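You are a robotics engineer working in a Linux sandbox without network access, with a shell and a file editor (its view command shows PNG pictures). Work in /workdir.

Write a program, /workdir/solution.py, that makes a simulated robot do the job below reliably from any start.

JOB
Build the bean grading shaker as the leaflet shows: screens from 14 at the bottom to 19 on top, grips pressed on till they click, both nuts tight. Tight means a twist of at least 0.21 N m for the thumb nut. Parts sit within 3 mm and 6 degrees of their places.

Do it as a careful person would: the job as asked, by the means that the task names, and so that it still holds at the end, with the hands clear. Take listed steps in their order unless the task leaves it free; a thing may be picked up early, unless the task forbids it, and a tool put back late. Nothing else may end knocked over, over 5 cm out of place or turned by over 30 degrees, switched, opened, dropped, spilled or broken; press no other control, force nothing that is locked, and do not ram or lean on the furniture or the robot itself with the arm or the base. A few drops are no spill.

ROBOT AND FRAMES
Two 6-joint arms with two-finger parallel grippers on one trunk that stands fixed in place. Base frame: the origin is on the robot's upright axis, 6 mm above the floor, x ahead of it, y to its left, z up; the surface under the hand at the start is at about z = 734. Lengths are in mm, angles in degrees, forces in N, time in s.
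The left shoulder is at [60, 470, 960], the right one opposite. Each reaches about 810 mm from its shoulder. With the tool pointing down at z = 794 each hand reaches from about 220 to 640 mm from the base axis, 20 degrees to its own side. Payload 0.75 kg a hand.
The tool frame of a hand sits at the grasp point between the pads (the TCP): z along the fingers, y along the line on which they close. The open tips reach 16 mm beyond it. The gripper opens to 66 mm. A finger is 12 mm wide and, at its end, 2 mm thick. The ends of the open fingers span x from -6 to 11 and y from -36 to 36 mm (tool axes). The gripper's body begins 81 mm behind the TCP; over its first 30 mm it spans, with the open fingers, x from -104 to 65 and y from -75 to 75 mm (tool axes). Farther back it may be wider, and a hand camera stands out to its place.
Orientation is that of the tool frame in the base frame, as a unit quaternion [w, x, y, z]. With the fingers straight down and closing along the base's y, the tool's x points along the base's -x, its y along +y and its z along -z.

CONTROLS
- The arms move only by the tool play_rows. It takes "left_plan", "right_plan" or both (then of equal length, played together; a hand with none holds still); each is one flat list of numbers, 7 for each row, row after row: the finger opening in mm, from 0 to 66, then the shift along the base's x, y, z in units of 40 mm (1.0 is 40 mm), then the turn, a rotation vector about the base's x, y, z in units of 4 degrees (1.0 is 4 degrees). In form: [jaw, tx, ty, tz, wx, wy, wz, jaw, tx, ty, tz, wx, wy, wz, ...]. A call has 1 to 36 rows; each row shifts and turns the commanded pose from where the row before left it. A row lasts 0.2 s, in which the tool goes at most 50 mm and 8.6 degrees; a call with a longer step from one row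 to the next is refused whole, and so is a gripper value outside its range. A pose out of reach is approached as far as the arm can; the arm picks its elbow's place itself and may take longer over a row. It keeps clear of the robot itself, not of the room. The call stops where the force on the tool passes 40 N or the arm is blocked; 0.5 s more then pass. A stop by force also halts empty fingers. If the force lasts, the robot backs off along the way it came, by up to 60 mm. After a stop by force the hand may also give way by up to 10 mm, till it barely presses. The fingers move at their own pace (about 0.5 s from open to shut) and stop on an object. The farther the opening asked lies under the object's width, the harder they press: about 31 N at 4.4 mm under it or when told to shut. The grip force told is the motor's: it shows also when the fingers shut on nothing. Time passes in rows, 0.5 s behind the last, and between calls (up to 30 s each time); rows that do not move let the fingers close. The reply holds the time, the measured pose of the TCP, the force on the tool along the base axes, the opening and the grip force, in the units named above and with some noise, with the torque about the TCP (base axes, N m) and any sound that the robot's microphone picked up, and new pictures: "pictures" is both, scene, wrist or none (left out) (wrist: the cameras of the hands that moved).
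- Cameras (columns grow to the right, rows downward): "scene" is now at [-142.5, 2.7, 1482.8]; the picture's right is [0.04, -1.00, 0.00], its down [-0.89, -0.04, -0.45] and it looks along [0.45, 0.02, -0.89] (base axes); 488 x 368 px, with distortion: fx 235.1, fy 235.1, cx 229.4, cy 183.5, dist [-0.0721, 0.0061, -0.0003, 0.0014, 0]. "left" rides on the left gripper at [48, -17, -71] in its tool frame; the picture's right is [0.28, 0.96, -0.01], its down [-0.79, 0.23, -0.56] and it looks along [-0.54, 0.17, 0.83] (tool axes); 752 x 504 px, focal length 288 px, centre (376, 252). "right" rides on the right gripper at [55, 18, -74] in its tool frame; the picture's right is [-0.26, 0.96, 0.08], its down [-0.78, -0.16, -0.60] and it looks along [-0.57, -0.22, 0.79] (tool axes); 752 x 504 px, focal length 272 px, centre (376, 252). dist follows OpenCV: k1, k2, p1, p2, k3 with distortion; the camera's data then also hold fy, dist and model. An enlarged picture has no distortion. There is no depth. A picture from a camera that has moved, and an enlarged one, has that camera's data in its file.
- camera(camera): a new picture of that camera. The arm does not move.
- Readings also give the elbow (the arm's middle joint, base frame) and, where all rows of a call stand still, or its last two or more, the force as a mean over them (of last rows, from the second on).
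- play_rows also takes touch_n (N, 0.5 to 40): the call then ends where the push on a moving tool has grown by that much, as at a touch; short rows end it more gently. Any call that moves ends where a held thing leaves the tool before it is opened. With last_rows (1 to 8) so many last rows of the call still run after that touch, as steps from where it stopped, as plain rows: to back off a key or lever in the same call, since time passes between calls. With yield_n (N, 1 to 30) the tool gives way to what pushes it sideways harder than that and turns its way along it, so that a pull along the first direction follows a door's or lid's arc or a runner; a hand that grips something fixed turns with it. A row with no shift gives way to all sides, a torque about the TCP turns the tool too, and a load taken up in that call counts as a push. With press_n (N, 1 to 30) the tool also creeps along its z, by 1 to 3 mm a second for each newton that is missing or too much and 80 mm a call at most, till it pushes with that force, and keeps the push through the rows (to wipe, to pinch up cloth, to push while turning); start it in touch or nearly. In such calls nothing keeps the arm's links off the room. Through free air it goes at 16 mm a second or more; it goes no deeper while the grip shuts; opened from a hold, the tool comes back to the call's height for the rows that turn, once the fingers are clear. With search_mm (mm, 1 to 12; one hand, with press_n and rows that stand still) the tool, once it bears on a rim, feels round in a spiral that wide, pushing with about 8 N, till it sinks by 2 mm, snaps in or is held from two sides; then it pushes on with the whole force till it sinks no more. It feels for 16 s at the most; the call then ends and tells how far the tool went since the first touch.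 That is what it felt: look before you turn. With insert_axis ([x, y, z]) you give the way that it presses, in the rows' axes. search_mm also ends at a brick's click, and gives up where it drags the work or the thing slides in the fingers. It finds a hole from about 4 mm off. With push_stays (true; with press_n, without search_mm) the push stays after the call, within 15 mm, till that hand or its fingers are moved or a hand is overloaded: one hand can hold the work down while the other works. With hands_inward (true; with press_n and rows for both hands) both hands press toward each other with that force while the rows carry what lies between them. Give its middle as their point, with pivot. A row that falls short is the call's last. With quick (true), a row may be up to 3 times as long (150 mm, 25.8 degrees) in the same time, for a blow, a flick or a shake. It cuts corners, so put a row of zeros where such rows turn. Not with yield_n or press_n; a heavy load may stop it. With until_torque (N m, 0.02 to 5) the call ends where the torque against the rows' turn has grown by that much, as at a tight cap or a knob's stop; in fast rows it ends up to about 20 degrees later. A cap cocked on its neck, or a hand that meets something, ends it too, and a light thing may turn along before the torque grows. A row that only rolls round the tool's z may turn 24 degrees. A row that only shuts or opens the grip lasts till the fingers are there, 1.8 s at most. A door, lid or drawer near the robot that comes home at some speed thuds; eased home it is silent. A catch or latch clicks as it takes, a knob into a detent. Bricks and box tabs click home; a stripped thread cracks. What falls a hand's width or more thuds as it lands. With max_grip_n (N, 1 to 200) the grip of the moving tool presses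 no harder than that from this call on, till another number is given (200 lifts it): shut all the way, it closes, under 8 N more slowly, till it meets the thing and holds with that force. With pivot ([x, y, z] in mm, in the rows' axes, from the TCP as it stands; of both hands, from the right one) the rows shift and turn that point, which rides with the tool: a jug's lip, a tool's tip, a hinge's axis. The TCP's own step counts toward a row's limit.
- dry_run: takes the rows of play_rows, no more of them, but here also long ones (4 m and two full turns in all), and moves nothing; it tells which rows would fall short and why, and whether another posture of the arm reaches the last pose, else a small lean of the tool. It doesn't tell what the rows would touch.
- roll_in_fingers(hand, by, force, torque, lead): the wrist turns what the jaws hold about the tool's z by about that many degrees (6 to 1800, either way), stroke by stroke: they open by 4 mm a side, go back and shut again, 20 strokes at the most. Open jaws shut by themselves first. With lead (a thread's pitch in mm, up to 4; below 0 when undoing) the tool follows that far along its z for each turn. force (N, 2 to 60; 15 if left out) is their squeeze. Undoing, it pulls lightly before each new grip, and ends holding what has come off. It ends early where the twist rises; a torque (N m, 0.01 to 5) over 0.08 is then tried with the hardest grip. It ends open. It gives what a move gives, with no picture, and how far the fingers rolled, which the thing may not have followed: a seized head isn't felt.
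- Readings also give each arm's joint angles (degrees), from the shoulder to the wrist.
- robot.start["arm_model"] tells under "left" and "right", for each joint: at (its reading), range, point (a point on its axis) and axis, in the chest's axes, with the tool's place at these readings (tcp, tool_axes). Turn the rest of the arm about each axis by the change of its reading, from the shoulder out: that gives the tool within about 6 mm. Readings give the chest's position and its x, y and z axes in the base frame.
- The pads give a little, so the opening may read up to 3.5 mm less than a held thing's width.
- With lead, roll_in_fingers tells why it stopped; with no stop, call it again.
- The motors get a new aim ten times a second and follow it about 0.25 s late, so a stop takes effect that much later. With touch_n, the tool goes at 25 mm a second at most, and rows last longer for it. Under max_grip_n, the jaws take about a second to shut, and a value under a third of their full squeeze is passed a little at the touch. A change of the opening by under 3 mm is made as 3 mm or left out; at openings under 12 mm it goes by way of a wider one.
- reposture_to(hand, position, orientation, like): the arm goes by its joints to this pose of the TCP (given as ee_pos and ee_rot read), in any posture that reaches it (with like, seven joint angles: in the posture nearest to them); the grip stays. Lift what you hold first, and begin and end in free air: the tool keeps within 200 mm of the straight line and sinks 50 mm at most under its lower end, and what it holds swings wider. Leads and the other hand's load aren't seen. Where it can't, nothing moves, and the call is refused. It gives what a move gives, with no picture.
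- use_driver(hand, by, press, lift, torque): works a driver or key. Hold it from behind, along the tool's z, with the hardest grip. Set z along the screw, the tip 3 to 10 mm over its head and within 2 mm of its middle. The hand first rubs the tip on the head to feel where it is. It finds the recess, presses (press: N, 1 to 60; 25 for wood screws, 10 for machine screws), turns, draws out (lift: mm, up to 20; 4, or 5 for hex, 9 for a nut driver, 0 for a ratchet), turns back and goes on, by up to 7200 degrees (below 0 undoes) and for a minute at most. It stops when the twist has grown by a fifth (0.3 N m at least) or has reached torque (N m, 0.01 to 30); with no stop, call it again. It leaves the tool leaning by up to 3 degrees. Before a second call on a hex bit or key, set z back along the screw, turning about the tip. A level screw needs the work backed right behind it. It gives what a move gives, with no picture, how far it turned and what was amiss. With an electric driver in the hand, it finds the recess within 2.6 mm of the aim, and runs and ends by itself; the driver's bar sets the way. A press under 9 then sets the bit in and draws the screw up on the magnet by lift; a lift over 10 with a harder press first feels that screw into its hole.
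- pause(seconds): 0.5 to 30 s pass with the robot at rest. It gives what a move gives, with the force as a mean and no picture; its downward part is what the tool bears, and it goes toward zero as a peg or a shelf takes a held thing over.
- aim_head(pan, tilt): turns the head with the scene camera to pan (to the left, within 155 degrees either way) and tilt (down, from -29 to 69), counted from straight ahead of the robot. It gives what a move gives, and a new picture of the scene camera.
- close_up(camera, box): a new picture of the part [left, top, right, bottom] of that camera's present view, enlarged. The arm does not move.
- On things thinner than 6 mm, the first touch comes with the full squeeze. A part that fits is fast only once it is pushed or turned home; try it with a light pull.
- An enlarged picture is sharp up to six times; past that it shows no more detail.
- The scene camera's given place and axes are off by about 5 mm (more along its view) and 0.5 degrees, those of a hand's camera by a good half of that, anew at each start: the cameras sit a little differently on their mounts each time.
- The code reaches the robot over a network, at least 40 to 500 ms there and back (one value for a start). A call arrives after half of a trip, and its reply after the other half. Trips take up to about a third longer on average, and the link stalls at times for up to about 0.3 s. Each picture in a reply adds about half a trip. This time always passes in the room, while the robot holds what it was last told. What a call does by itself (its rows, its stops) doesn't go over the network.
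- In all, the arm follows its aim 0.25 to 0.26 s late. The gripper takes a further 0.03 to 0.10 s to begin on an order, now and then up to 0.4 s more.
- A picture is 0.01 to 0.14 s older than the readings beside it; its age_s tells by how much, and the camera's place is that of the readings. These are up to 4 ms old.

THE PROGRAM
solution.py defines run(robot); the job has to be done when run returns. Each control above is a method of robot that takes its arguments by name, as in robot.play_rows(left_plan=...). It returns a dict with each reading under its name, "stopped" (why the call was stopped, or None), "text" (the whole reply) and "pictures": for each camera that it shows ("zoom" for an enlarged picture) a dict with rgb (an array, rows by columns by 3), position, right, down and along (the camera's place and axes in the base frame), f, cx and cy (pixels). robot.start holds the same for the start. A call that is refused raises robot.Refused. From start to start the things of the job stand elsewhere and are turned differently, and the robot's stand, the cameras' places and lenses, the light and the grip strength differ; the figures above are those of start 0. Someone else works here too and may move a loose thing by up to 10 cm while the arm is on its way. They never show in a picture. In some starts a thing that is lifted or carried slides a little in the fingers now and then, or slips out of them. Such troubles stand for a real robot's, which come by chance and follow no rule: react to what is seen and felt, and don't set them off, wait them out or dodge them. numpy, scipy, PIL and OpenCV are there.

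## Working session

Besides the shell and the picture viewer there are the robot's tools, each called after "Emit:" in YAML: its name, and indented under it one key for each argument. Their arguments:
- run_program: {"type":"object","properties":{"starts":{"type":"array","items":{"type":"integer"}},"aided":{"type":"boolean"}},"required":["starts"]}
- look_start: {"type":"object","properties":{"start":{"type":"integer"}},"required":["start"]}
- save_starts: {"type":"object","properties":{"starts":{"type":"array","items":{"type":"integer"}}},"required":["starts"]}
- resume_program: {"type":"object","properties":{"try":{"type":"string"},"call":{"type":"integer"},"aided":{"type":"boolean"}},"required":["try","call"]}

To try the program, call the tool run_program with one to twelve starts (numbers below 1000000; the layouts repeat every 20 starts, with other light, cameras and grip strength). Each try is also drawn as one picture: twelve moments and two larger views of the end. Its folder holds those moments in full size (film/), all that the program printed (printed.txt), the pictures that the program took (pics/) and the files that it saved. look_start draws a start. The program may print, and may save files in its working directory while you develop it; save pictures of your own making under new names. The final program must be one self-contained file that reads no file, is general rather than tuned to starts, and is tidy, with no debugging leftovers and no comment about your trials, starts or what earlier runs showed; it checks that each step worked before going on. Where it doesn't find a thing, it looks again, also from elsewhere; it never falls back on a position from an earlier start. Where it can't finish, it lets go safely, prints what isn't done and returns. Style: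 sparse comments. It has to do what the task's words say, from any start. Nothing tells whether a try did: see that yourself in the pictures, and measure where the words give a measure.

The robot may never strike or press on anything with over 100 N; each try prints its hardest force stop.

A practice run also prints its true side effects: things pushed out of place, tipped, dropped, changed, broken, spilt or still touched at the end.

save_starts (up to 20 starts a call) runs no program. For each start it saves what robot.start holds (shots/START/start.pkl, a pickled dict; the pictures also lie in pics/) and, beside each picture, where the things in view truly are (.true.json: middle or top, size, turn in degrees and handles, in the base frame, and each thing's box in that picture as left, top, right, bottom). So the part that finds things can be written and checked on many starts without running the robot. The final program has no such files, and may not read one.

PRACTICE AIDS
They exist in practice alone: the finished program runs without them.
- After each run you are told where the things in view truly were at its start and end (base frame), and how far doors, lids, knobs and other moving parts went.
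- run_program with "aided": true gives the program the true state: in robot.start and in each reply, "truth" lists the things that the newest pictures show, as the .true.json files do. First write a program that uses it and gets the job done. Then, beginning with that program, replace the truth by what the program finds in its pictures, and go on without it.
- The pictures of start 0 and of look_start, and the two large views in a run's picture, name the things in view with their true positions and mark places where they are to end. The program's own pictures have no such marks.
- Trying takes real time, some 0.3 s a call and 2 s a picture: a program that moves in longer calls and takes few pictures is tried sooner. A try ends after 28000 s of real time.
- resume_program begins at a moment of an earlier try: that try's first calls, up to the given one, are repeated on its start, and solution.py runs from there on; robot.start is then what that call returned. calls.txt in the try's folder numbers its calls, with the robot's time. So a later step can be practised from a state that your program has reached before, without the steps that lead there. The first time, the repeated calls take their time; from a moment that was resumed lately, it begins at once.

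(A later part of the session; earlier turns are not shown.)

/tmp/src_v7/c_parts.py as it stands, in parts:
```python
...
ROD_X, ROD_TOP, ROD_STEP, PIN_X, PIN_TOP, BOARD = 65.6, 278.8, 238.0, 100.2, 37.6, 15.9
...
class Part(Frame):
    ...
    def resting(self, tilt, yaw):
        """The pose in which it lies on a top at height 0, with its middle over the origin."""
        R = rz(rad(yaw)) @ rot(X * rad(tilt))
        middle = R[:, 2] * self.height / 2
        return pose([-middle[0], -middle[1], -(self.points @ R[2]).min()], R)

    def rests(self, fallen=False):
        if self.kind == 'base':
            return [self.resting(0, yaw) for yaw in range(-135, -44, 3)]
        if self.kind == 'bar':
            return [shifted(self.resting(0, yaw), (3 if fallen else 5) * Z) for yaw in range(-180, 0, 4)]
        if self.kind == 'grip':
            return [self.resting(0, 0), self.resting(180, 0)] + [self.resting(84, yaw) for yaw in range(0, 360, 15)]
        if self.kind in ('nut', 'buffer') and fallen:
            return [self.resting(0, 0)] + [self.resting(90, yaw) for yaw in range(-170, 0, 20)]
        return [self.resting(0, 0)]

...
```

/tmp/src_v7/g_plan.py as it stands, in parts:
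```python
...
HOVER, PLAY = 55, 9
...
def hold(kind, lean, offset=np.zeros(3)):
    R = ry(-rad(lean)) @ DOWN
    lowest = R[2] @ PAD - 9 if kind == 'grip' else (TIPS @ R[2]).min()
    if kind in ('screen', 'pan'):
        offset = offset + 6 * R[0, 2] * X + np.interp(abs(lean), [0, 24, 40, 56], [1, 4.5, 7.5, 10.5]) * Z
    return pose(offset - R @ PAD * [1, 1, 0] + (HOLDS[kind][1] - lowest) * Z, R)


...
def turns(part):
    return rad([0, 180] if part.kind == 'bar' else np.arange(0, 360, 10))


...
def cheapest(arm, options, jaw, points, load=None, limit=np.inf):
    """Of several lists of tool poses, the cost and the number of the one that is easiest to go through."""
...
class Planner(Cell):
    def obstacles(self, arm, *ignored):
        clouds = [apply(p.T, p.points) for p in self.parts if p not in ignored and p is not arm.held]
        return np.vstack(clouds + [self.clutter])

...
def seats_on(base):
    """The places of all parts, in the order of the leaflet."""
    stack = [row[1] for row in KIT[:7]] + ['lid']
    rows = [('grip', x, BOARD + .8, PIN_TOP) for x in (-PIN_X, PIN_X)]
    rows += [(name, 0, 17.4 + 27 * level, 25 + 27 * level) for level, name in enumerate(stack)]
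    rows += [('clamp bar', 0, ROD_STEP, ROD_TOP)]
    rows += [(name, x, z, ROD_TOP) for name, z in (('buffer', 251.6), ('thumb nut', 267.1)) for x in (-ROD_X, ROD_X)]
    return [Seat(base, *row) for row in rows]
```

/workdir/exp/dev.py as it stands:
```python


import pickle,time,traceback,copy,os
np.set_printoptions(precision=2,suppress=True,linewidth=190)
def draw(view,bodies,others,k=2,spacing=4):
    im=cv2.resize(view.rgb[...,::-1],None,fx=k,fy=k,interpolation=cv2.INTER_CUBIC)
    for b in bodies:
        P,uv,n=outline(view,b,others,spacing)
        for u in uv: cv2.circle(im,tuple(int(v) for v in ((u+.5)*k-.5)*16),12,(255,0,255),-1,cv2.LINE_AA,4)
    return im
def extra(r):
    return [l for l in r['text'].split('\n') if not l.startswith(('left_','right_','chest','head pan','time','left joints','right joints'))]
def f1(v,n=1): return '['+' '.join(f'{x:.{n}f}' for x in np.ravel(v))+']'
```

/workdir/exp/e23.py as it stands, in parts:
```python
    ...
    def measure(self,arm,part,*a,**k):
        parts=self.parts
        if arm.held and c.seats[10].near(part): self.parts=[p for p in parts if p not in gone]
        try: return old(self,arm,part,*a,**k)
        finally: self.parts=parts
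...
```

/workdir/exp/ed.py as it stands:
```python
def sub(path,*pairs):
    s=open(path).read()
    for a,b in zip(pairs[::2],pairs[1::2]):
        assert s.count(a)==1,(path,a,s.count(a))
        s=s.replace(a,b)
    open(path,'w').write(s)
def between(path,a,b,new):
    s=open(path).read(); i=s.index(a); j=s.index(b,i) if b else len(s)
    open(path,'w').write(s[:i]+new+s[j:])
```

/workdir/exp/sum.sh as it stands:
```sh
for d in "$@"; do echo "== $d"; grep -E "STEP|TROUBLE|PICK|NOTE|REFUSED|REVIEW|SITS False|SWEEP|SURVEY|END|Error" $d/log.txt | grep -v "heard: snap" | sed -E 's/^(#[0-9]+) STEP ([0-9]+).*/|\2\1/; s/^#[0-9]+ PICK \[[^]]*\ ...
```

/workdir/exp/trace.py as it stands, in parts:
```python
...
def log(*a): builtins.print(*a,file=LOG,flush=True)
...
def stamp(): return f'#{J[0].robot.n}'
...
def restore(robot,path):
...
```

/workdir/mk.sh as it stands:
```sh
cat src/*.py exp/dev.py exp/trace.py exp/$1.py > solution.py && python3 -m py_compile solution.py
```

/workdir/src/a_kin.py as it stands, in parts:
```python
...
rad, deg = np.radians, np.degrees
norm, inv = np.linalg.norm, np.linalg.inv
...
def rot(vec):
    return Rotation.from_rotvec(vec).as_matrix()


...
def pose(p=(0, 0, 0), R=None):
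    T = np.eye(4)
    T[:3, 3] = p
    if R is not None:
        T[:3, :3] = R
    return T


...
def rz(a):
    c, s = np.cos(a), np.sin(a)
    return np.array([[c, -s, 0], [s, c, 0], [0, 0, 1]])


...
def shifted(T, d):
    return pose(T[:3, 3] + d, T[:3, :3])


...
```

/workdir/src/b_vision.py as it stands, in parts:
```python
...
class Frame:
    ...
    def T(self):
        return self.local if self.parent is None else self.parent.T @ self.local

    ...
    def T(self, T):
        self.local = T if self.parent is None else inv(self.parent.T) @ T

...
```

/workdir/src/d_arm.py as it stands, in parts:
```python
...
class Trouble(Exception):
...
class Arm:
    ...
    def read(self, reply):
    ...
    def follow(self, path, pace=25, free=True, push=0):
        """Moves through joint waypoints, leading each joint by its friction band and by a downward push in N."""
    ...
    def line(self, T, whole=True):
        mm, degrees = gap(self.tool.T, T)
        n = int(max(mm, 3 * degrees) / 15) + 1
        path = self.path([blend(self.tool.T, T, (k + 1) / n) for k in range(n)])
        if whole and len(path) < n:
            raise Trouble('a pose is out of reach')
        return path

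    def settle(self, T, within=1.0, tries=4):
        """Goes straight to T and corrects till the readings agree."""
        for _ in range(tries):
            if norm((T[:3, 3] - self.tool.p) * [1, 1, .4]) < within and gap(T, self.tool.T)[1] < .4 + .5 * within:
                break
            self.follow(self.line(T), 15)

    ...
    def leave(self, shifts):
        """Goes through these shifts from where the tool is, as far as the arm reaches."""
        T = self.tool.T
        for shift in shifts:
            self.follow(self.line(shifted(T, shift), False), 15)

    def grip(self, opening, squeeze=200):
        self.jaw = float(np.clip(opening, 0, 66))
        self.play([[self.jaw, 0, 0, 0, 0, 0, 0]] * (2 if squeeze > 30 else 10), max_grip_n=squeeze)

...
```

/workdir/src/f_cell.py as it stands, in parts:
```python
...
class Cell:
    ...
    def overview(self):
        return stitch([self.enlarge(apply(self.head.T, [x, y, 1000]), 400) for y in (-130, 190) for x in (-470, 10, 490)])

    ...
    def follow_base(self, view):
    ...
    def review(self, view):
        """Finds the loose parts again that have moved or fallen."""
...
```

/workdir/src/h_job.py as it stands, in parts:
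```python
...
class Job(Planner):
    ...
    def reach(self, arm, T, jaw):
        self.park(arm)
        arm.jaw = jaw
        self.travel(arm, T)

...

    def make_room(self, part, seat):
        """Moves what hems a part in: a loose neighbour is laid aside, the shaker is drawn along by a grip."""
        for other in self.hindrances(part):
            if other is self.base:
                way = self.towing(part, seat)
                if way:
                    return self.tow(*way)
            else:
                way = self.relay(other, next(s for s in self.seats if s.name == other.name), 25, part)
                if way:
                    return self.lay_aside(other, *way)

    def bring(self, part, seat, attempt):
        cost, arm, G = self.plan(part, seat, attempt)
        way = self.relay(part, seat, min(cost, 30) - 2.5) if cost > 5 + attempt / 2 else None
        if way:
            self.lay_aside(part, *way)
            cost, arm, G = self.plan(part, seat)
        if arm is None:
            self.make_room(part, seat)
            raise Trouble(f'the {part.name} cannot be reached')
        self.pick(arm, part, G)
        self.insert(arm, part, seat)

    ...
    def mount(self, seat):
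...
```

```bash
cd /workdir && cat > /tmp/p.py <<'E'
exec(open('exp/ed.py').read())
sub('src/c_parts.py','''            return [shifted(self.resting(0, yaw), (3 if fallen else 5) * Z) for yaw in range(-180, 0, 4)]
''','''            tilts, raised = ((0, 90), 3) if fallen else ((0,), 5)
            return [shifted(self.resting(tilt, yaw), raised * Z) for tilt in tilts for yaw in range(-180, 0, 4)]
''')
sub('src/h_job.py','''    def make_room(self''','''    def topple(self, bar):
        """Tips a bar over that has fallen on its narrow side."""
        def way(side, G):
            foot = pose(bar.middle - bar.radius * Z, rz(np.arctan2(bar.T[1, 0], bar.T[0, 0])))
            hinge = foot @ pose(side * bar.height / 2 * Y)
            tipped = hinge @ pose(R=rot(-side * rad(42) * X)) @ inv(hinge) @ foot @ G
            return [shifted(foot @ G, HOVER * Z), foot @ G, tipped, tipped @ pose(-40 * Z)]

        ways = [(side, pose(R=rz(yaw)) @ hold('bar', lean, 13 * Z))
                for side, yaw, lean in product((1, -1), turns(bar), (0, 20, -20, 40))]
        costs = [(*cheapest(arm, [way(*w) for w in ways], 30, self.obstacles(arm, bar)), arm) for arm in self.arms]
        _, i, arm = min(costs, key=lambda item: item[0])
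        if i is not None:
            self.reach(arm, way(*ways[i])[0], 30)
            self.measure(arm, bar, 4, [4, 4, 8])
            _, upright, tipped, away = way(*ways[i])
            arm.settle(upright, 1.5)
            arm.grip(0, 10)
            arm.follow(arm.line(tipped), 15, False)
            arm.grip(24)
            arm.follow(arm.line(away), 15)

    def make_room(self''','''    def bring(self, part, seat, attempt):
''','''    def bring(self, part, seat, attempt):
        if part.kind == 'bar' and abs(part.T[2, 2]) < .7:
            self.topple(part)
            raise Trouble('the clamp bar stood on its narrow side')
''')
E
python3 /tmp/p.py; sh mk.sh e23
```

```text
(no output)
```

Emit:
run_program:
  starts: [44]
  aided: true

```text
start 44: the program ran to its end; ended at 153 s after 91 calls; force stops 0; side effects: none; picture: runs/037_start44/film.png
truly, at the start (base frame, mm): catch pan middle [320.0, -316.0, 766.0], turned -71.0 degrees; blue grading screen middle [622.0, 79.0, 766.0], turned 150.0 degrees; red grading screen middle [459.0, -437.0, 766.0], turned -82.0 degrees; yellow grading screen middle [588.0, -76.0, 766.0], turned -100.0 degrees; green grading screen middle [579.0, -204.0, 766.0], turned -112.0 degrees; black grading screen middle [460.0, 226.0, 766.0], turned 81.0 degrees; white grading screen middle [521.0, -336.0, 766.0], turned -97.0 degrees; shaker lid middle [393.0, 76.0, 764.0], turned -87.0 degrees; clamp bar middle [344.0, -118.0, 763.0], turned 100.0 degrees; rubber buffer middle [563.0, 196.0, 756.0], turned -166.0 degrees; thumb nut middle [624.0, 196.0, 756.0], turned -92.0 degrees; shaker grip middle [339.0, 172.0, 763.0], turned 36.0 degrees; thumb nut middle [628.0, -412.0, 756.0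], turned 46.0 degrees; shaker grip middle [323.0, -516.0, 763.0], turned -119.0 degrees; shaker base middle [439.0, -131.0, 891.0], turned -95.0 degrees; wooden ribs middle [328.0, -124.0, 752.0], turned -96.0 degrees
truly, at the end (base frame, mm): catch pan middle [320.0, -316.0, 766.0], turned -71.0 degrees; blue grading screen middle [622.0, 79.0, 766.0], turned 150.0 degrees; red grading screen middle [459.0, -437.0, 766.0], turned -82.0 degrees; yellow grading screen middle [588.0, -76.0, 766.0], turned -100.0 degrees; green grading screen middle [579.0, -204.0, 766.0], turned -112.0 degrees; black grading screen middle [460.0, 226.0, 766.0], turned 81.0 degrees; white grading screen middle [521.0, -336.0, 766.0], turned -97.0 degrees; shaker lid middle [393.0, 76.0, 764.0], turned -87.0 degrees; clamp bar middle [440.0, -131.0, 1000.0], turned -95.0 degrees; rubber buffer middle [563.0, 196.0, 756.0], turned -166.0 degrees; rubber buffer middle [554.0, -422.0, 756.0], turned 110.0 degrees; thumb nut middle [624.0, 196.0, 756.0], turned -92.0 degrees; shaker grip middle [339.0, 172.0, 763.0], turned 36.0 degrees; thumb nut middle [628.0, -412.0, 756.0], turned 46.0 degrees; shaker grip middle [323.0, -516.0, 763.0], turned -119.0 degrees; stirring paddle middle [339.0, 489.0, 772.0], turned -68.0 degrees
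```

```bash
cd /workdir; sed -n '/PICK/,$p' runs/037_start44/log.txt | grep -v push | cut -c1-150 | head -50
```

```text
#35 PICK [350 -117] r 24
#37 see 0.97 tool [0.3 1.2 -1.5][-0.2 -0.1 -0.2] part [1.2 -2.6 -3.2][-0.6 -1.7 -0.1] base [0 -0.4] 
#39 see 0.96 tool [-0.5 0.5 0.5][0.2 0 0.1] part [-0.4 0.9 1.0][0.4 -0.7 0.1] base [0.1 -0.2] 
#43  settle 1 [-0.5 -0.1 0.7][-0.1 0.2 0.1] q [59 52 66 -12 84 149] b 0.2
#44  shut 25.3 29.8
#46 see 0.93 tool [0.4 0.4 1.1][0.1 0.1 0] part [-1.1 1.5 1.3][0.5 0.5 0.4] base [0.6 0] 
#50 see 0.94 tool [-0.5 0.7 1.5][0.2 -0.2 0.3] part [0.4 0.6 -0.4][-0.1 -0.7 -0.1] base [0.4 0.2] SEAT [-3.5 2.9 73.9] [-0.6 -0.2] 
#57 see 0.96 tool [0.3 0 0][0 -0.1 -0.2] part [-0.1 0.3 -0.5][-0.1 0.6 0] base [0.5 0] SEAT [-0.1 0.5 47.3] [0.7 0.1] 
#59  settle 2 [-0.4 0.1 -0.9][-0.2 0.1 -0.1] q [28 15 74 25 81 -54] b 0.3
#63 see 0.95 tool [-0.6 0.2 0.2][0 0 0] part [0 -0.1 0][-0.1 0.1 0] base [-0.4 0] SEAT [-0.1 -0.2 35.8] [0.1 0] 
#71 see 0.94 tool [0 -0.4 -0.5][0.1 0 -0.1] part [-0.2 0.4 2.7][4.0 1.0 0.3] base [0.2 0.2] SEAT [0.8 0.3 21.9] [-0.1 -5.3] 
#80 see 0.95 tool [-0.2 0.9 -0.9][0 0.2 -0.3] part [-0.2 -0.9 1.0][-0.4 0 0.1] base [-0.4 0] SEAT [1.0 0.1 0.6] [0 0.3] 
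#90   base [-0.3 0 0] 0.95
#91 SITS True SEAT [1.7 0.2 0] [0 0] [0.97] [440 -131 1000] yaw -95.0 tilt 0
#91 END (t153 w138)
```

```bash
cd /workdir && cat > exp/e24.py <<'E'
def run(robot):
    c=restore(robot,'/workdir/runs/036_start44/step10.pkl')
    r=robot.pause(seconds=.5)
    for a in c.arms: a.read(r); a.aim=None
    view=c.overview(); c.follow_base(view); c.review(view)
    try: c.mount(c.seats[10])
    except Trouble as t: print(t)
    log(stamp(),'END',f'(t{c.robot.t:.0f} w{time.time()-T00:.0f})')
E
sh mk.sh e24; sed -n 48,60p runs/036_start44/calls.txt | tr '\n' ' '
```

```text
48 113.6 s play_rows 49 114.6 s play_rows 50 115.3 s reposture_to 51 116.9 s play_rows 52 122.3 s play_rows 53 122.4 s close_up 54 122.5 s close_up 55 122.6 s close_up 56 122.7 s close_up 57 122.8 s close_up 58 122.9 s close_up 59 139.4 s play_rows 60 139.4 s camera 
```

Emit:
resume_program:
  try: "036_start44"
  call: 52
  aided: true

```text
start 44: the program ran to its end; ended at 148 s after 55 calls; force stops 0; side effects: none; picture: runs/038_start44/film.png
truly, at the start (base frame, mm): catch pan middle [320.0, -316.0, 766.0], turned -71.0 degrees; blue grading screen middle [622.0, 79.0, 766.0], turned 150.0 degrees; red grading screen middle [459.0, -437.0, 766.0], turned -82.0 degrees; yellow grading screen middle [588.0, -76.0, 766.0], turned -100.0 degrees; green grading screen middle [579.0, -204.0, 766.0], turned -112.0 degrees; black grading screen middle [460.0, 226.0, 766.0], turned 81.0 degrees; white grading screen middle [521.0, -336.0, 766.0], turned -97.0 degrees; shaker lid middle [393.0, 76.0, 764.0], turned -87.0 degrees; clamp bar middle [344.0, -118.0, 763.0], turned 100.0 degrees; rubber buffer middle [563.0, 196.0, 756.0], turned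 -166.0 degrees; thumb nut middle [624.0, 196.0, 756.0], turned -92.0 degrees; shaker grip middle [339.0, 172.0, 763.0], turned 36.0 degrees; thumb nut middle [628.0, -412.0, 756.0], turned 46.0 degrees; shaker grip middle [323.0, -516.0, 763.0], turned -119.0 degrees; shaker base middle [439.0, -131.0, 891.0], turned -95.0 degrees; wooden ribs middle [328.0, -124.0, 752.0], turned -96.0 degrees
truly, at the end (base frame, mm): catch pan middle [320.0, -316.0, 766.0], turned -71.0 degrees; blue grading screen middle [622.0, 79.0, 766.0], turned 150.0 degrees; red grading screen middle [459.0, -437.0, 766.0], turned -82.0 degrees; yellow grading screen middle [588.0, -76.0, 766.0], turned -100.0 degrees; green grading screen middle [579.0, -204.0, 766.0], turned -112.0 degrees; black grading screen middle [460.0, 226.0, 766.0], turned 81.0 degrees; white grading screen middle [521.0, -336.0, 766.0], turned -97.0 degrees; shaker lid middle [393.0, 76.0, 764.0], turned -87.0 degrees; clamp bar middle [319.0, -39.0, 766.0], turned 76.0 degrees; rubber buffer middle [563.0, 196.0, 756.0], turned -166.0 degrees; rubber buffer middle [554.0, -422.0, 756.0], turned 110.0 degrees; thumb nut middle [624.0, 196.0, 756.0], turned -92.0 degrees; shaker grip middle [339.0, 172.0, 763.0], turned 36.0 degrees; thumb nut middle [628.0, -412.0, 756.0], turned 46.0 degrees; shaker grip middle [323.0, -516.0, 763.0], turned -119.0 degrees; stirring paddle middle [339.0, 489.0, 772.0], turned -68.0 degrees
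the clamp bar could not be mounted: the clamp bar stood on its narrow side
```

```bash
cd /workdir; cat runs/038_start44/log.txt | cut -c1-150 | head -70
```

```text
#41   base [0.2 -0.1 0] 0.96
#41 REVIEW gone ['clamp bar'] new [('clamp bar', '[333 -39 755]', 91)] base [0.2 -0.1 0]
#41 STEP 10 clamp bar (t0 w89 mem 263 base [446.0 -130.4])
#41 TROUBLE the clamp bar stood on its narrow side <bring<mount<run<<module><_run_code
#47   base [0 0 0] 0.95
#47 SITS False [] [319 -39 766] yaw 76.0 tilt 89
#47 TROUBLE the clamp bar stood on its narrow side <bring<mount<run<<module><_run_code
#53   base [0 0 0] 0.95
#53 SITS False [] [319 -39 766] yaw 76.0 tilt 89
#53 TROUBLE the clamp bar stood on its narrow side <bring<mount<run<<module><_run_code
#59   base [0 0 0] 0.95
#59 SITS False [] [319 -39 766] yaw 76.0 tilt 89
#59 TROUBLE the clamp bar stood on its narrow side <bring<mount<run<<module><_run_code
#65   base [0 0 0] 0.95
#65 SITS False [] [319 -39 766] yaw 76.0 tilt 89
#65 TROUBLE the clamp bar stood on its narrow side <bring<mount<run<<module><_run_code
#71   base [0 0 0] 0.95
#71 SITS False [] [319 -39 766] yaw 76.0 tilt 89
#71 TROUBLE the clamp bar stood on its narrow side <bring<mount<run<<module><_run_code
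#77   base [0 0 0] 0.95
#77 SITS False [] [319 -39 766] yaw 76.0 tilt 89
#77 TROUBLE the clamp bar stood on its narrow side <bring<mount<run<<module><_run_code
#83   base [0 0 0] 0.95
#83 SITS False [] [319 -39 766] yaw 76.0 tilt 89
#83 TROUBLE the clamp bar stood on its narrow side <bring<mount<run<<module><_run_code
#89   base [0 0 0] 0.95
#89 SITS False [] [319 -39 766] yaw 76.0 tilt 89
#89 TROUBLE the clamp bar could not be mounted: the clamp bar stood on its narrow  <mount<run<<module><_run_code<_run_module_as_main
#89 END (t0 w115)
```

```bash
cd /workdir && cat > /tmp/p.py <<'E'
exec(open('exp/ed.py').read())
between('src/h_job.py','    def topple(self','    def make_room','''    def topple(self, bar):
        """Tips a bar over that has fallen on its narrow side, with a rising push at its top."""
        def way(side, G):
            foot = pose(bar.middle - bar.radius * Z, rz(np.arctan2(bar.T[1, 0], bar.T[0, 0])))
            return [foot @ shifted(G, [0, side * y, z]) for y, z in ((9, HOVER), (9, 13), (36, 22), (36, HOVER))]

        leans = (0, 20, -20, 40)
        ways = list(product((1, -1), [pose(R=rz(yaw)) @ hold('bar', lean) for yaw in turns(bar) for lean in leans]))
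        costs = [(*cheapest(arm, [way(*w) for w in ways], 40, self.obstacles(arm, bar)), arm) for arm in self.arms]
        _, i, arm = min(costs, key=lambda item: item[0])
        if i is not None:
            self.reach(arm, way(*ways[i])[0], 40)
            self.measure(arm, bar, 4, [4, 4, 8])
            _, start, end, _ = way(*ways[i])
            arm.settle(start, 1.5)
            arm.follow(arm.line(end), 5, False)
            arm.leave([35 * Z])

''')
E
python3 /tmp/p.py; sh mk.sh e24
```

```text
(no output)
```

Emit:
resume_program:
  try: "036_start44"
  call: 52
  aided: true

```text
start 44: the program ran to its end; ended at 249 s after 79 calls; force stops 0; side effects: none; picture: runs/039_start44/film.png
truly, at the start (base frame, mm): catch pan middle [320.0, -316.0, 766.0], turned -71.0 degrees; blue grading screen middle [622.0, 79.0, 766.0], turned 150.0 degrees; red grading screen middle [459.0, -437.0, 766.0], turned -82.0 degrees; yellow grading screen middle [588.0, -76.0, 766.0], turned -100.0 degrees; green grading screen middle [579.0, -204.0, 766.0], turned -112.0 degrees; black grading screen middle [460.0, 226.0, 766.0], turned 81.0 degrees; white grading screen middle [521.0, -336.0, 766.0], turned -97.0 degrees; shaker lid middle [393.0, 76.0, 764.0], turned -87.0 degrees; clamp bar middle [344.0, -118.0, 763.0], turned 100.0 degrees; rubber buffer middle [563.0, 196.0, 756.0], turned -166.0 degrees; thumb nut middle [624.0, 196.0, 756.0], turned -92.0 degrees; shaker grip middle [339.0, 172.0, 763.0], turned 36.0 degrees; thumb nut middle [628.0, -412.0, 756.0], turned 46.0 degrees; shaker grip middle [323.0, -516.0, 763.0], turned -119.0 degrees; shaker base middle [439.0, -131.0, 891.0], turned -95.0 degrees; wooden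 ribs middle [328.0, -124.0, 752.0], turned -96.0 degrees
truly, at the end (base frame, mm): catch pan middle [320.0, -316.0, 766.0], turned -71.0 degrees; blue grading screen middle [622.0, 79.0, 766.0], turned 150.0 degrees; red grading screen middle [459.0, -437.0, 766.0], turned -82.0 degrees; yellow grading screen middle [588.0, -76.0, 766.0], turned -100.0 degrees; green grading screen middle [579.0, -204.0, 766.0], turned -112.0 degrees; black grading screen middle [460.0, 226.0, 766.0], turned 81.0 degrees; white grading screen middle [521.0, -336.0, 766.0], turned -97.0 degrees; shaker lid middle [393.0, 76.0, 764.0], turned -87.0 degrees; clamp bar middle [439.0, -131.0, 1000.0], turned 85.0 degrees; rubber buffer middle [563.0, 196.0, 756.0], turned -166.0 degrees; rubber buffer middle [554.0, -422.0, 756.0], turned 110.0 degrees; thumb nut middle [624.0, 196.0, 756.0], turned -92.0 degrees; shaker grip middle [339.0, 172.0, 763.0], turned 36.0 degrees; thumb nut middle [628.0, -412.0, 756.0], turned 46.0 degrees; shaker grip middle [323.0, -516.0, 763.0], turned -119.0 degrees; stirring paddle middle [339.0, 489.0, 772.0], turned -68.0 degrees
```

```bash
cd /workdir; cat runs/039_start44/log.txt | cut -c1-150 | head -32;  tail -3 runs/039_start44/log.txt
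```

```text
#41   base [0.2 -0.1 0] 0.96
#41 REVIEW gone ['clamp bar'] new [('clamp bar', '[333 -39 755]', 91)] base [0.2 -0.1 0]
#41 STEP 10 clamp bar (t0 w26 mem 263 base [446.0 -130.4])
#44 see 0.98 tool [0.5 -0.2 -1.0][0 -0.3 -0.3] part [-0.4 0.3 -0.6][-1.5 0.8 -0.9] base [-0.4 0.6] 
#47  push 0 miss [0.7 1.3 -2.8][0.3 0.1 0.1] F [10 -15 -6] t6 -0.10 w 40.1
#48 TROUBLE the clamp bar stood on its narrow side <bring<mount<run<<module><_run_code
#57   base [0.4 -0.6 0] 0.95
#57 SITS False [] [289 -32 755] yaw 71.0 tilt 0
#57 REVIEW gone ['clamp bar'] new [('clamp bar', '[294 -30 738]', 2)] base [0.4 -0.6 0]
#57 PICK [294 -30] r -24
#60 see 0.97 tool [-2.0 1.2 1.3][0.3 1.1 0.1] part [-0.4 -1.1 -0.2][-1.7 -2.6 -0.1] base [0.2 0] 
#62 see 0.98 tool [-1.2 0.2 2.5][0 0.4 0] part [-1.5 -0.8 2.8][0.1 -0.9 -0.1] base [0.4 0] 
#64  push 0 miss [-0.5 -1.1 0.3][-0.2 0.3 0.1] F [1 1 4] t6 0.02 w 44.6
#65  push 0 miss [0 -0.8 -0.6][-0.3 0.1 0.3] F [-4 -9 5] t6 -0.02 w 44.6
#66  push 0 miss [-1.2 0.6 -0.3][0.2 0.1 0.1] F [1 3 5] t6 0.02 w 44.6
#67  settle 1 [0.4 0.2 1.4][-0.1 0.1 -0.2] q [59 33 107 8 18 169] b 0.3
#68  shut 25.3 28.6
#70 see 0.99 tool [0.1 0.4 0.9][0 0 0] part [-1.0 0 0.6][0.3 1.5 0] base [-0.2 -0.2] 
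#73 see 1.00 tool [1.5 1.0 0.1][-0.3 -0.2 0] part [0.6 1.7 0.9][0.1 0 0] base [-0.2 0.3] SEAT [2.1 4.1 74.1] [-0.4 -0.1] 
#79 see 0.96 tool [0.1 0.2 0][0.1 0.1 -0.1] part [0.1 0.2 -0.1][0.1 0.6 0] base [-0.2 0.1] SEAT [-0.2 0.6 51.2] [1.0 0] 
#82  settle 3 [0.4 -0.2 -0.6][-0.2 0 0] q [32 18 71 22 78 130] b 0.2
#83  push 0 miss [0.1 -0.4 -0.9][0 -0.1 0.1] F [15 9 3] t6 0.01 w 25.3
#86 see 0.98 tool [0 0.2 -0.2][-0.1 -0.1 0] part [-0.1 -0.2 0.1][0 0.2 0] base [0.1 0] SEAT [0 -0.4 35.0] [0.1 0.1] 
#87  push 0 miss [-0.3 -0.3 -1.1][-0.1 0 0] F [2 -0 -7] t6 -0.02 w 25.3
#88  push 0 miss [0.3 1.0 2.7][0 -0.3 0] F [4 0 5] t6 -0.02 w 25.3
#89  push 0 miss [0.1 0.9 6.9][0.7 -0.7 0.4] F [4 1 13] t6 0.18 w 25.3
#90  push 0 miss [-0.1 0.8 15.8][1.4 -1.6 0.1] F [5 1 20] t6 0.20 w 25.3
#93 see 0.97 tool [-0.1 -0.7 0.1][0.3 0.1 0] part [0.2 0.2 -0.1][-2.1 -1.5 0] base [-0.2 0] SEAT [0.7 0.7 29.2] [-2.9 0.4] 
#94  push 0 miss [-0.3 -0.3 1.8][0.3 -0.2 0.1] F [-14 -8 -8] t6 0.05 w 25.3
#95  push 0 miss [-0.1 -0.2 0.1][0.1 0 0] F [5 2 4] t6 0.09 w 25.3
#96  push 0 miss [0.2 -0.2 1.3][0 -0.1 -0.1] F [3 2 5] t6 0.03 w 25.3
#97  push 0 miss [-0.2 0.1 3.4][0.2 -0.2 0.1] F [2 1 5] t6 0.03 w 25.3
#112   base [0.1 0 0] 0.95
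#113 SITS True SEAT [1.2 0.2 0] [0 0] [0.96] [439 -131 1000] yaw 85.0 tilt 0
#113 END (t248 w144)
```

```bash
cd /workdir && python3 - <<'E'
exec(open('exp/ed.py').read())
sub('src/g_plan.py',"('clamp bar', 0, ROD_STEP, ROD_TOP)","('clamp bar', 0, ROD_STEP + .6, ROD_TOP)")
E
rm -rf /tmp/src_v8; cp -r src /tmp/src_v8; sh mk.sh full; df -h /workdir | tail -1
```

```text
/dev/vda        252G   13G   69G  16% /
```

Emit:
run_program:
  starts: [52,60,63,64,70,75]
  aided: true

```text
start 52: the program ran to its end; ended at 2059 s after 1254 calls; force stops 0; side effects: none; picture: runs/040_start52/film.png
truly, at the start (base frame, mm): catch pan middle [369.0, 100.0, 758.0], turned -73.0 degrees; blue grading screen middle [599.0, 156.0, 758.0], turned -78.0 degrees; red grading screen middle [580.0, -354.0, 758.0], turned -91.0 degrees; yellow grading screen middle [490.0, 118.0, 758.0], turned -68.0 degrees; green grading screen middle [649.0, -108.0, 758.0], turned -63.0 degrees; black grading screen middle [428.0, 242.0, 758.0], turned -50.0 degrees; white grading screen middle [651.0, -240.0, 758.0], turned -108.0 degrees; shaker lid middle [463.0, -298.0, 756.0], turned -84.0 degrees; clamp bar middle [386.0, -45.0, 755.0], turned 93.0 degrees; rubber buffer middle [591.0, -26.0, 748.0], turned -86.0 degrees; rubber buffer middle [537.0, -218.0, 748.0], turned 107.0 degrees; thumb nut middle [521.0, 345.0, 748.0], turned -8.0 degrees; shaker grip middle [308.0, 265.0, 755.0], turned 18.0 degrees; thumb nut middle [702.0, -403.0, 748.0], turned 4.0 degrees; shaker grip middle [507.0, -426.0, 755.0], turned -77.0 degrees; wooden ribs middle [379.0, -51.0, 745.0], turned -84.0 degrees
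truly, at the end (base frame, mm): catch pan middle [450.0, 72.0, 776.0], turned -132.0 degrees; blue grading screen middle [451.0, 71.0, 802.0], turned -43.0 degrees; red grading screen middle [451.0, 72.0, 829.0], turned -58.0 degrees; yellow grading screen middle [452.0, 73.0, 855.0], turned -6.0 degrees; green grading screen middle [451.0, 72.0, 882.0], turned -122.0 degrees; black grading screen middle [451.0, 72.0, 908.0], turned -87.0 degrees; white grading screen middle [451.0, 72.0, 935.0], turned -122.0 degrees; shaker lid middle [450.0, 72.0, 959.0], turned 160.0 degrees; clamp bar middle [451.0, 73.0, 982.0], turned 95.0 degrees; rubber buffer middle [456.0, 9.0, 996.0], turned -116.0 degrees; rubber buffer middle [445.0, 137.0, 996.0], turned 44.0 degrees; thumb nut middle [444.0, 137.0, 1011.0], turned -138.0 degrees; shaker grip middle [441.0, 171.0, 782.0], turned 84.0 degrees; thumb nut middle [456.0, 9.0, 1011.0], turned 14.0 degrees; shaker grip middle [459.0, -25.0, 782.0], turned -86.0 degrees; stirring paddle middle [361.0, 444.0, 768.0], turned -77.0 degrees
The shaker is built.

start 60: the program ran to its end; ended at 2066 s after 1205 calls; force stops 0; side effects: none; picture: runs/040_start60/film.png
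truly, at the start (base frame, mm): catch pan middle [294.0, -318.0, 752.0], turned -164.0 degrees; blue grading screen middle [619.0, 103.0, 752.0], turned -118.0 degrees; red grading screen middle [392.0, -402.0, 752.0], turned -101.0 degrees; yellow grading screen middle [597.0, -71.0, 752.0], turned -127.0 degrees; green grading screen middle [574.0, -216.0, 752.0], turned -89.0 degrees; black grading screen middle [487.0, 224.0, 752.0], turned -119.0 degrees; white grading screen middle [543.0, -340.0, 752.0], turned -98.0 degrees; shaker lid middle [402.0, 89.0, 750.0], turned -110.0 degrees; clamp bar middle [362.0, -72.0, 749.0], turned -104.0 degrees; rubber buffer middle [490.0, 97.0, 742.0], turned -22.0 degrees; rubber buffer middle [604.0, -433.0, 742.0], turned 111.0 degrees; thumb nut middle [609.0, 256.0, 742.0], turned -86.0 degrees; shaker grip middle [392.0, 248.0, 749.0], turned -11.0 degrees; thumb nut middle [556.0, -497.0, 742.0], turned -180.0 degrees; shaker grip middle [409.0, -496.0, 749.0], turned -127.0 degrees; wooden ribs middle [359.0, -69.0, 738.0], turned -97.0 degrees
truly, at the end (base frame, mm): catch pan middle [435.0, -100.0, 771.0], turned -87.0 degrees; blue grading screen middle [435.0, -100.0, 798.0], turned -147.0 degrees; red grading screen middle [435.0, -100.0, 826.0], turned -44.0 degrees; yellow grading screen middle [436.0, -100.0, 854.0], turned 142.0 degrees; green grading screen middle [436.0, -99.0, 882.0], turned -145.0 degrees; black grading screen middle [436.0, -100.0, 910.0], turned -165.0 degrees; white grading screen middle [436.0, -99.0, 938.0], turned 1.0 degrees; shaker lid middle [436.0, -99.0, 963.0], turned -153.0 degrees; clamp bar middle [435.0, -100.0, 987.0], turned -90.0 degrees; rubber buffer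 middle [435.0, -32.0, 1002.0], turned 36.0 degrees; rubber buffer middle [435.0, -168.0, 1002.0], turned -163.0 degrees; thumb nut middle [436.0, -33.0, 1018.0], turned -92.0 degrees; shaker grip middle [436.0, 3.0, 777.0], turned 72.0 degrees; thumb nut middle [435.0, -168.0, 1018.0], turned -113.0 degrees; shaker grip middle [434.0, -204.0, 777.0], turned -98.0 degrees; sweeper brush middle [412.0, 391.0, 755.0], turned -133.0 degrees
The shaker is built.

start 63: the program ran to its end; ended at 430 s after 150 calls; force stops 0; side effects: none; picture: runs/040_start63/film.png
truly, at the start (base frame, mm): catch pan middle [349.0, -172.0, 766.0], turned -68.0 degrees; blue grading screen middle [589.0, 189.0, 766.0], turned -113.0 degrees; red grading screen middle [386.0, -356.0, 766.0], turned 17.0 degrees; yellow grading screen middle [558.0, 55.0, 766.0], turned 79.0 degrees; green grading screen middle [577.0, -69.0, 766.0], turned -106.0 degrees; black grading screen middle [495.0, 324.0, 766.0], turned -72.0 degrees; white grading screen middle [493.0, -172.0, 766.0], turned -100.0 degrees; shaker lid middle [349.0, 233.0, 765.0], turned -83.0 degrees; clamp bar middle [315.0, 71.0, 763.0], turned -107.0 degrees; rubber buffer middle [603.0, 308.0, 757.0], turned 146.0 degrees; rubber buffer middle [567.0, -303.0, 757.0], turned -99.0 degrees; thumb nut middle [581.0, 385.0, 757.0], turned -14.0 degrees; shaker grip middle [457.0, 406.0, 764.0], turned 4.0 degrees; thumb nut middle [526.0, -304.0, 757.0], turned -90.0 degrees; shaker grip middle [280.0, -330.0, 764.0], turned -85.0 degrees; shaker base middle [424.0, 21.0, 892.0], turned -92.0 degrees
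truly, at the end (base frame, mm): catch pan middle [349.0, -172.0, 766.0], turned -68.0 degrees; blue grading screen middle [589.0, 189.0, 766.0], turned -113.0 degrees; red grading screen middle [386.0, -356.0, 766.0], turned 17.0 degrees; yellow grading screen middle [558.0, 55.0, 766.0], turned 79.0 degrees; green grading screen middle [577.0, -69.0, 766.0], turned -106.0 degrees; black grading screen middle [495.0, 324.0, 766.0], turned -72.0 degrees; white grading screen middle [493.0, -172.0, 766.0], turned -100.0 degrees; shaker lid middle [349.0, 233.0, 765.0], turned -83.0 degrees; clamp bar middle [315.0, 71.0, 763.0], turned -107.0 degrees; rubber buffer middle [603.0, 308.0, 757.0], turned 146.0 degrees; rubber buffer middle [567.0, -303.0, 757.0], turned -99.0 degrees; thumb nut middle [581.0, 385.0, 757.0], turned -14.0 degrees; shaker grip middle [428.0, 123.0, 791.0], turned 85.0 degrees; thumb nut middle [526.0, -304.0, 757.0], turned -90.0 degrees; shaker grip middle [280.0, -330.0, 764.0], turned -85.0 degrees; stirring paddle middle [318.0, 476.0, 774.0], turned -92.0 degrees
Stopped: the grip could not be mounted: the grip cannot be reached. Not mounted: grip, catch pan, screen 14, screen 15, screen 16, screen 17, screen 18, screen 19, lid, clamp bar, buffer, buffer, thumb nut, thumb nut.

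start 64: the program ran to its end; ended at 1879 s after 1040 calls; force stops 0; side effects: none; picture: runs/040_start64/film.png
truly, at the start (base frame, mm): catch pan middle [320.0, -316.0, 766.0], turned -71.0 degrees; blue grading screen middle [622.0, 79.0, 766.0], turned 150.0 degrees; red grading screen middle [459.0, -437.0, 766.0], turned -82.0 degrees; yellow grading screen middle [588.0, -76.0, 766.0], turned -100.0 degrees; green grading screen middle [579.0, -204.0, 766.0], turned -112.0 degrees; black grading screen middle [460.0, 226.0, 766.0], turned 81.0 degrees; white grading screen middle [521.0, -336.0, 766.0], turned -97.0 degrees; shaker lid middle [393.0, 76.0, 764.0], turned -87.0 degrees; clamp bar middle [344.0, -118.0, 763.0], turned 100.0 degrees; rubber buffer middle [563.0, 196.0, 756.0], turned -166.0 degrees; rubber buffer middle [554.0, -422.0, 756.0], turned 110.0 degrees; thumb nut middle [624.0, 196.0, 756.0], turned -92.0 degrees; shaker grip middle [339.0, 172.0, 763.0], turned 36.0 degrees; thumb nut middle [628.0, -412.0, 756.0], turned 46.0 degrees; shaker grip middle [323.0, -516.0, 763.0], turned -119.0 degrees; stirring paddle middle [366.0, 309.0, 772.0], turned -90.0 degrees
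truly, at the end (base frame, mm): catch pan middle [440.0, -132.0, 784.0], turned 6.0 degrees; blue grading screen middle [440.0, -132.0, 812.0], turned 167.0 degrees; red grading screen middle [441.0, -132.0, 840.0], turned -11.0 degrees; yellow grading screen middle [441.0, -131.0, 867.0], turned 172.0 degrees; green grading screen middle [440.0, -131.0, 895.0], turned 142.0 degrees; black grading screen middle [440.0, -132.0, 923.0], turned 23.0 degrees; white grading screen middle [440.0, -131.0, 951.0], turned -3.0 degrees; shaker lid middle [440.0, -130.0, 976.0], turned -136.0 degrees; clamp bar middle [440.0, -132.0, 1000.0], turned -95.0 degrees; rubber buffer middle [446.0, -64.0, 1015.0], turned 107.0 degrees; rubber buffer middle [435.0, -198.0, 1015.0], turned 119.0 degrees; thumb nut middle [445.0, -64.0, 1031.0], turned -41.0 degrees; shaker grip middle [448.0, -29.0, 790.0], turned 85.0 degrees; thumb nut middle [434.0, -198.0, 1031.0], turned 121.0 degrees; shaker grip middle [431.0, -234.0, 790.0], turned -85.0 degrees; stirring paddle middle [339.0, 489.0, 772.0], turned -68.0 degrees
The shaker is built.

start 70: the program ran to its end; ended at 2058 s after 1182 calls; force stops 0; side effects: none; picture: runs/040_start70/film.png
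truly, at the start (base frame, mm): catch pan middle [330.0, -153.0, 756.0], turned -89.0 degrees; blue grading screen middle [479.0, 215.0, 756.0], turned -89.0 degrees; red grading screen middle [356.0, -294.0, 756.0], turned -179.0 degrees; yellow grading screen middle [574.0, 92.0, 756.0], turned -105.0 degrees; green grading screen middle [612.0, -40.0, 756.0], turned 101.0 degrees; black grading screen middle [443.0, 363.0, 756.0], turned 78.0 degrees; white grading screen middle [438.0, -168.0, 756.0], turned -105.0 degrees; shaker lid middle [348.0, 227.0, 754.0], turned -101.0 degrees; clamp bar middle [323.0, -1.0, 753.0], turned 69.0 degrees; rubber buffer middle [683.0, 209.0, 747.0], turned 70.0 degrees; rubber buffer middle [527.0, -98.0, 747.0], turned -169.0 degrees; thumb nut middle [696.0, 418.0, 747.0], turned -103.0 degrees; shaker grip middle [363.0, 443.0, 753.0], turned 63.0 degrees; thumb nut middle [538.0, -275.0, 747.0], turned -125.0 degrees; shaker grip middle [283.0, -266.0, 753.0], turned -106.0 degrees; shaker base middle [431.0, 38.0, 874.0], turned -98.0 degrees
truly, at the end (base frame, mm): catch pan middle [448.0, 26.0, 774.0], turned -73.0 degrees; blue grading screen middle [449.0, 26.0, 800.0], turned -128.0 degrees; red grading screen middle [449.0, 26.0, 826.0], turned 19.0 degrees; yellow grading screen middle [449.0, 26.0, 852.0], turned -36.0 degrees; green grading screen middle [449.0, 27.0, 878.0], turned 49.0 degrees; black grading screen middle [450.0, 26.0, 904.0], turned 20.0 degrees; white grading screen middle [449.0, 27.0, 930.0], turned 134.0 degrees; shaker lid middle [449.0, 26.0, 954.0], turned 164.0 degrees; clamp bar middle [448.0, 26.0, 976.0], turned -108.0 degrees; rubber buffer middle [468.0, 86.0, 990.0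], turned -30.0 degrees; rubber buffer middle [428.0, -33.0, 990.0], turned 145.0 degrees; thumb nut middle [469.0, 86.0, 1005.0], turned 7.0 degrees; shaker grip middle [479.0, 118.0, 779.0], turned 42.0 degrees; thumb nut middle [428.0, -34.0, 1005.0], turned 55.0 degrees; shaker grip middle [418.0, -65.0, 779.0], turned -98.0 degrees; stirring paddle middle [356.0, 511.0, 767.0], turned -83.0 degrees
The shaker is built.

start 75: the program ran to its end; ended at 2298 s after 1238 calls; force stops 0; side effects: none; picture: runs/040_start75/film.png
truly, at the start (base frame, mm): catch pan middle [334.0, -160.0, 757.0], turned -86.0 degrees; blue grading screen middle [437.0, 296.0, 757.0], turned -87.0 degrees; red grading screen middle [451.0, -222.0, 757.0], turned -98.0 degrees; yellow grading screen middle [586.0, 143.0, 757.0], turned -107.0 degrees; green grading screen middle [607.0, 13.0, 757.0], turned -93.0 degrees; black grading screen middle [419.0, 452.0, 757.0], turned -99.0 degrees; white grading screen middle [558.0, -115.0, 757.0], turned -115.0 degrees; shaker lid middle [317.0, 262.0, 755.0], turned -108.0 degrees; clamp bar middle [322.0, 30.0, 755.0], turned 101.0 degrees; rubber buffer middle [562.0, 328.0, 748.0], turned 155.0 degrees; rubber buffer middle [543.0, -193.0, 748.0], turned 131.0 degrees; thumb nut middle [538.0, 405.0, 748.0], turned 74.0 degrees; shaker grip middle [308.0, 416.0, 755.0], turned -179.0 degrees; thumb nut middle [418.0, -73.0, 748.0], turned 77.0 degrees; shaker grip middle [346.0, -243.0, 755.0], turned -159.0 degrees; wooden ribs middle [311.0, 46.0, 744.0], turned -86.0 degrees
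truly, at the end (base frame, mm): catch pan middle [409.0, 68.0, 775.0], turned -10.0 degrees; blue grading screen middle [408.0, 69.0, 802.0], turned 158.0 degrees; red grading screen middle [409.0, 69.0, 828.0], turned -148.0 degrees; yellow grading screen middle [408.0, 68.0, 855.0], turned -34.0 degrees; green grading screen middle [408.0, 69.0, 881.0], turned -104.0 degrees; black grading screen middle [407.0, 68.0, 908.0], turned 175.0 degrees; white grading screen middle [407.0, 69.0, 934.0], turned -137.0 degrees; shaker lid middle [407.0, 69.0, 959.0], turned 66.0 degrees; clamp bar middle [410.0, 70.0, 982.0], turned 100.0 degrees; rubber buffer middle [399.0, 133.0, 996.0], turned 69.0 degrees; rubber buffer middle [421.0, 5.0, 996.0], turned 110.0 degrees; thumb nut middle [398.0, 132.0, 1011.0], turned -6.0 degrees; shaker grip middle [392.0, 166.0, 781.0], turned 86.0 degrees; thumb nut middle [421.0, 6.0, 1011.0], turned 51.0 degrees; shaker grip middle [427.0, -28.0, 781.0], turned -71.0 degrees; stirring paddle middle [296.0, 509.0, 768.0], turned -26.0 degrees
All parts are on, but these sit over 3 mm off: screen 19.
```

```bash
cd /workdir; sh exp/sum.sh runs/040_*
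```

```text
== runs/040_start52
#37 SURVEY 16 scale 0.9777 [6, 7] |0#37 l -44 |1#87 r 60 |2#130 r -40 |3#167 #167 NOTE aside screen 14 [354 128] l -24 r -40 |4#225 r -40 |5#262 #262 NOTE aside screen 16 [326 170] l 0 r -40 |6#321 r 40 |7#359 #359 NOTE aside screen 18 [424 128] l 0 r -44 |8#419 r 32 |9#456 r 32 |10#496 l 52 #549 NOTE straight None [1 -1]~[0.7 -0.3] |11#549 r 44 #587 NOTE straight None [1 -1]~[0.4 -0.4] |12#587 #587 NOTE tow left [500.5 -58.4 738.0] [-32.6 146.4 0] #609 NOTE towed [464.0 85.3 738.0] #609 TROUBLE the buffer cannot be reached <bring<mount<run<run<<module> #618 SITS False [] [591 -26 748] yaw -86.0 tilt 0 r 48 #658 NOTE nudge [1 -1]~[1.8 -0.6] ('l', '68', '[0.9 0.4]') #690 NOTE straight None [0 -1]~[1.1 -0.8] |13#690 l 24 #757 SWEEP l 16 16 #897 REVIEW gone [] new [] base [0.9 0.6 0] #899 NOTE straight None [0 -1]~[1.3 -0.8] |14#899 r 48 #928 SWEEP l 40 9 #1249 REVIEW gone [] new [] base [-9.2 -5.6 0] #1251 NOTE straight None [-1 -1]~[0.8 -0.7] #1253 END 15 (t2055 w4816) 
== runs/040_start60
#37 SURVEY 16 scale 1.0310 [6, 7] |0#37 #37 NOTE aside grip [344 187] l 80 l 56 |1#104 #104 NOTE aside grip [515 -422] r -104 r 52 |2#170 r -40 |3#217 l 48 |4#258 r -40 |5#304 r 40 |6#344 r 0 |7#383 l 52 |8#424 r 8 |9#461 r -32 |10#503 r -40 #556 NOTE straight None [0 0]~[1.6 0.5] |11#556 l 44 #598 NOTE straight None [1 0]~[1.5 0.5] |12#598 r 16 #638 NOTE straight None [0 0]~[1.5 0.5] |13#638 l 48 #666 SWEEP r 40 11 #973 REVIEW gone [] new [] base [-16.7 5.8 0] #975 NOTE straight None [0 0]~[1.5 0.7] |14#975 r 16 #1006 SWEEP r 0 16 #1202 NOTE straight None [1 1]~[1.6 0.7] #1204 END 15 (t2064 w4172) 
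== runs/040_start63
#35 SURVEY 16 scale 1.0211 [6, 6] |0#35 #35 NOTE aside grip [407 374] l -80 l 52 |1#101 #101 TROUBLE the grip cannot be reached <bring<mount<run<run<<module> #107 SITS False [] [567 -303 757] yaw -99.0 tilt 0 #107 TROUBLE the grip cannot be reached <bring<mount<run<run<<module> #113 SITS False [] [567 -303 757] yaw -99.0 tilt 0 #113 TROUBLE the grip cannot be reached <bring<mount<run<run<<module> #119 SITS False [] [567 -303 757] yaw -99.0 tilt 0 #119 TROUBLE the grip cannot be reached <bring<mount<run<run<<module> #125 SITS False [] [567 -303 757] yaw -99.0 tilt 0 #125 TROUBLE the grip cannot be reached <bring<mount<run<run<<module> #131 SITS False [] [567 -303 757] yaw -99.0 tilt 0 #131 TROUBLE the grip cannot be reached <bring<mount<run<run<<module> #137 SITS False [] [567 -303 757] yaw -99.0 tilt 0 #137 TROUBLE the grip cannot be reached <bring<mount<run<run<<module> #143 SITS False [] [567 -303 757] yaw -99.0 tilt 0 #143 TROUBLE the grip cannot be reached <bring<mount<run<run<<module> #149 SITS False [] [567 -303 757] yaw -99.0 tilt 0 #149 TROUBLE the grip could not be mounted: the grip cannot be reached <mount<run<run<<module><_run_code #149 END 1 (t183 w963) 
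== runs/040_start64
#35 SURVEY 16 scale 1.0295 [6, 6] |0#35 l -44 |1#85 r 60 |2#132 r 0 |3#174 l 52 |4#213 r 0 |5#251 r 44 |6#289 r -32 |7#328 l 56 |8#366 r 0 |9#407 r -32 |10#443 r -32 #495 NOTE straight None [0 1]~[0.8 0.7] |11#495 l 48 #539 NOTE straight None [0 1]~[0.7 0.7] |12#539 r 16 #581 NOTE straight None [0 1]~[0.6 0.7] |13#581 l 48 #612 SWEEP r 48 14 #816 NOTE straight None [0 2]~[1.2 0.6] |14#816 r 16 #845 SWEEP r 0 16 #1037 NOTE straight None [0 2]~[1.1 0.7] #1039 END 15 (t1876 w3683) 
== runs/040_start70
#35 SURVEY 16 scale 0.9636 [6, 6] |0#35 l -44 #86 REVIEW gone ['screen 14'] new [('screen 14', '[535 226 738]', 0)] base [0 -0.2 0] |1#86 r -40 |2#142 r 48 |3#177 l 0 |4#213 r -44 |5#253 l -40 |6#295 r 48 |7#333 l 16 |8#368 r 56 |9#408 l 24 |10#448 #448 NOTE aside clamp bar [382 226] l 8 l 44 #546 NOTE straight None [1 0]~[0.9 0.1] |11#546 l -40 #590 NOTE straight None [1 1]~[0.9 0.1] |12#590 r 32 #661 TROUBLE the buffer has turned in the fingers <insert<bring<mount<run<run #679 SITS False [] [518 -66 747] yaw -164.0 tilt 0 r 40 #722 NOTE straight None [1 0]~[0.9 0.1] |13#722 l 32 #751 SWEEP l 24 16 #935 REVIEW gone [] new [] base [1.8 1.2 0] #937 NOTE straight None [1 0]~[1.0 0.2] |14#937 r 40 #966 SWEEP r 40 13 #1177 REVIEW gone [] new [] base [11.9 -7.9 0] #1179 NOTE straight None [1 0]~[1.1 0] #1181 END 15 (t2053 w4806) 
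== runs/040_start75
#37 SURVEY 16 scale 0.9818 [7, 6] |0#37 l 56 |1#80 r 64 |2#124 l 48 |3#205 l 0 |4#248 r -44 |5#288 l -40 |6#326 r 48 |7#378 l 0 |8#417 r 56 |9#458 l -16 |10#495 r 52 #546 NOTE nudge [2 1]~[2.3 1.0] ('l', '68', '[0.9 0.4]') #586 NOTE straight None [0 0]~[0.2 0.3] |11#586 l 16 #633 NOTE straight None [0 0]~[0.2 0.3] |12#633 r 44 #673 NOTE straight None [0 0]~[0.1 0.3] |13#673 l 16 #701 SWEEP l 0 16 #892 REVIEW gone [] new [] base [2.0 1.5 0] #894 NOTE straight None [-1 0]~[-0.4 0.3] |14#894 r 44 #924 SWEEP l 40 12 #1075 ['stopped in row 1 (left hand): the held thing left the tool; the commanded pose is now the measured one'] [0.0, [ #1075 TROUBLE stopped in row 1 (left hand): the held thing left the tool; the comman <play<follow<stroke<screw<mount #1085 REVIEW gone [] new [] base [-16.8 -12.7 0] #1085 SWEEP l 32 11 #1233 REVIEW gone [] new [] base [-1.6 -1.0 0] #1235 NOTE straight None [-3 -1]~[-1.7 0.4] #1237 END 15 (t2293 w4543) 
```

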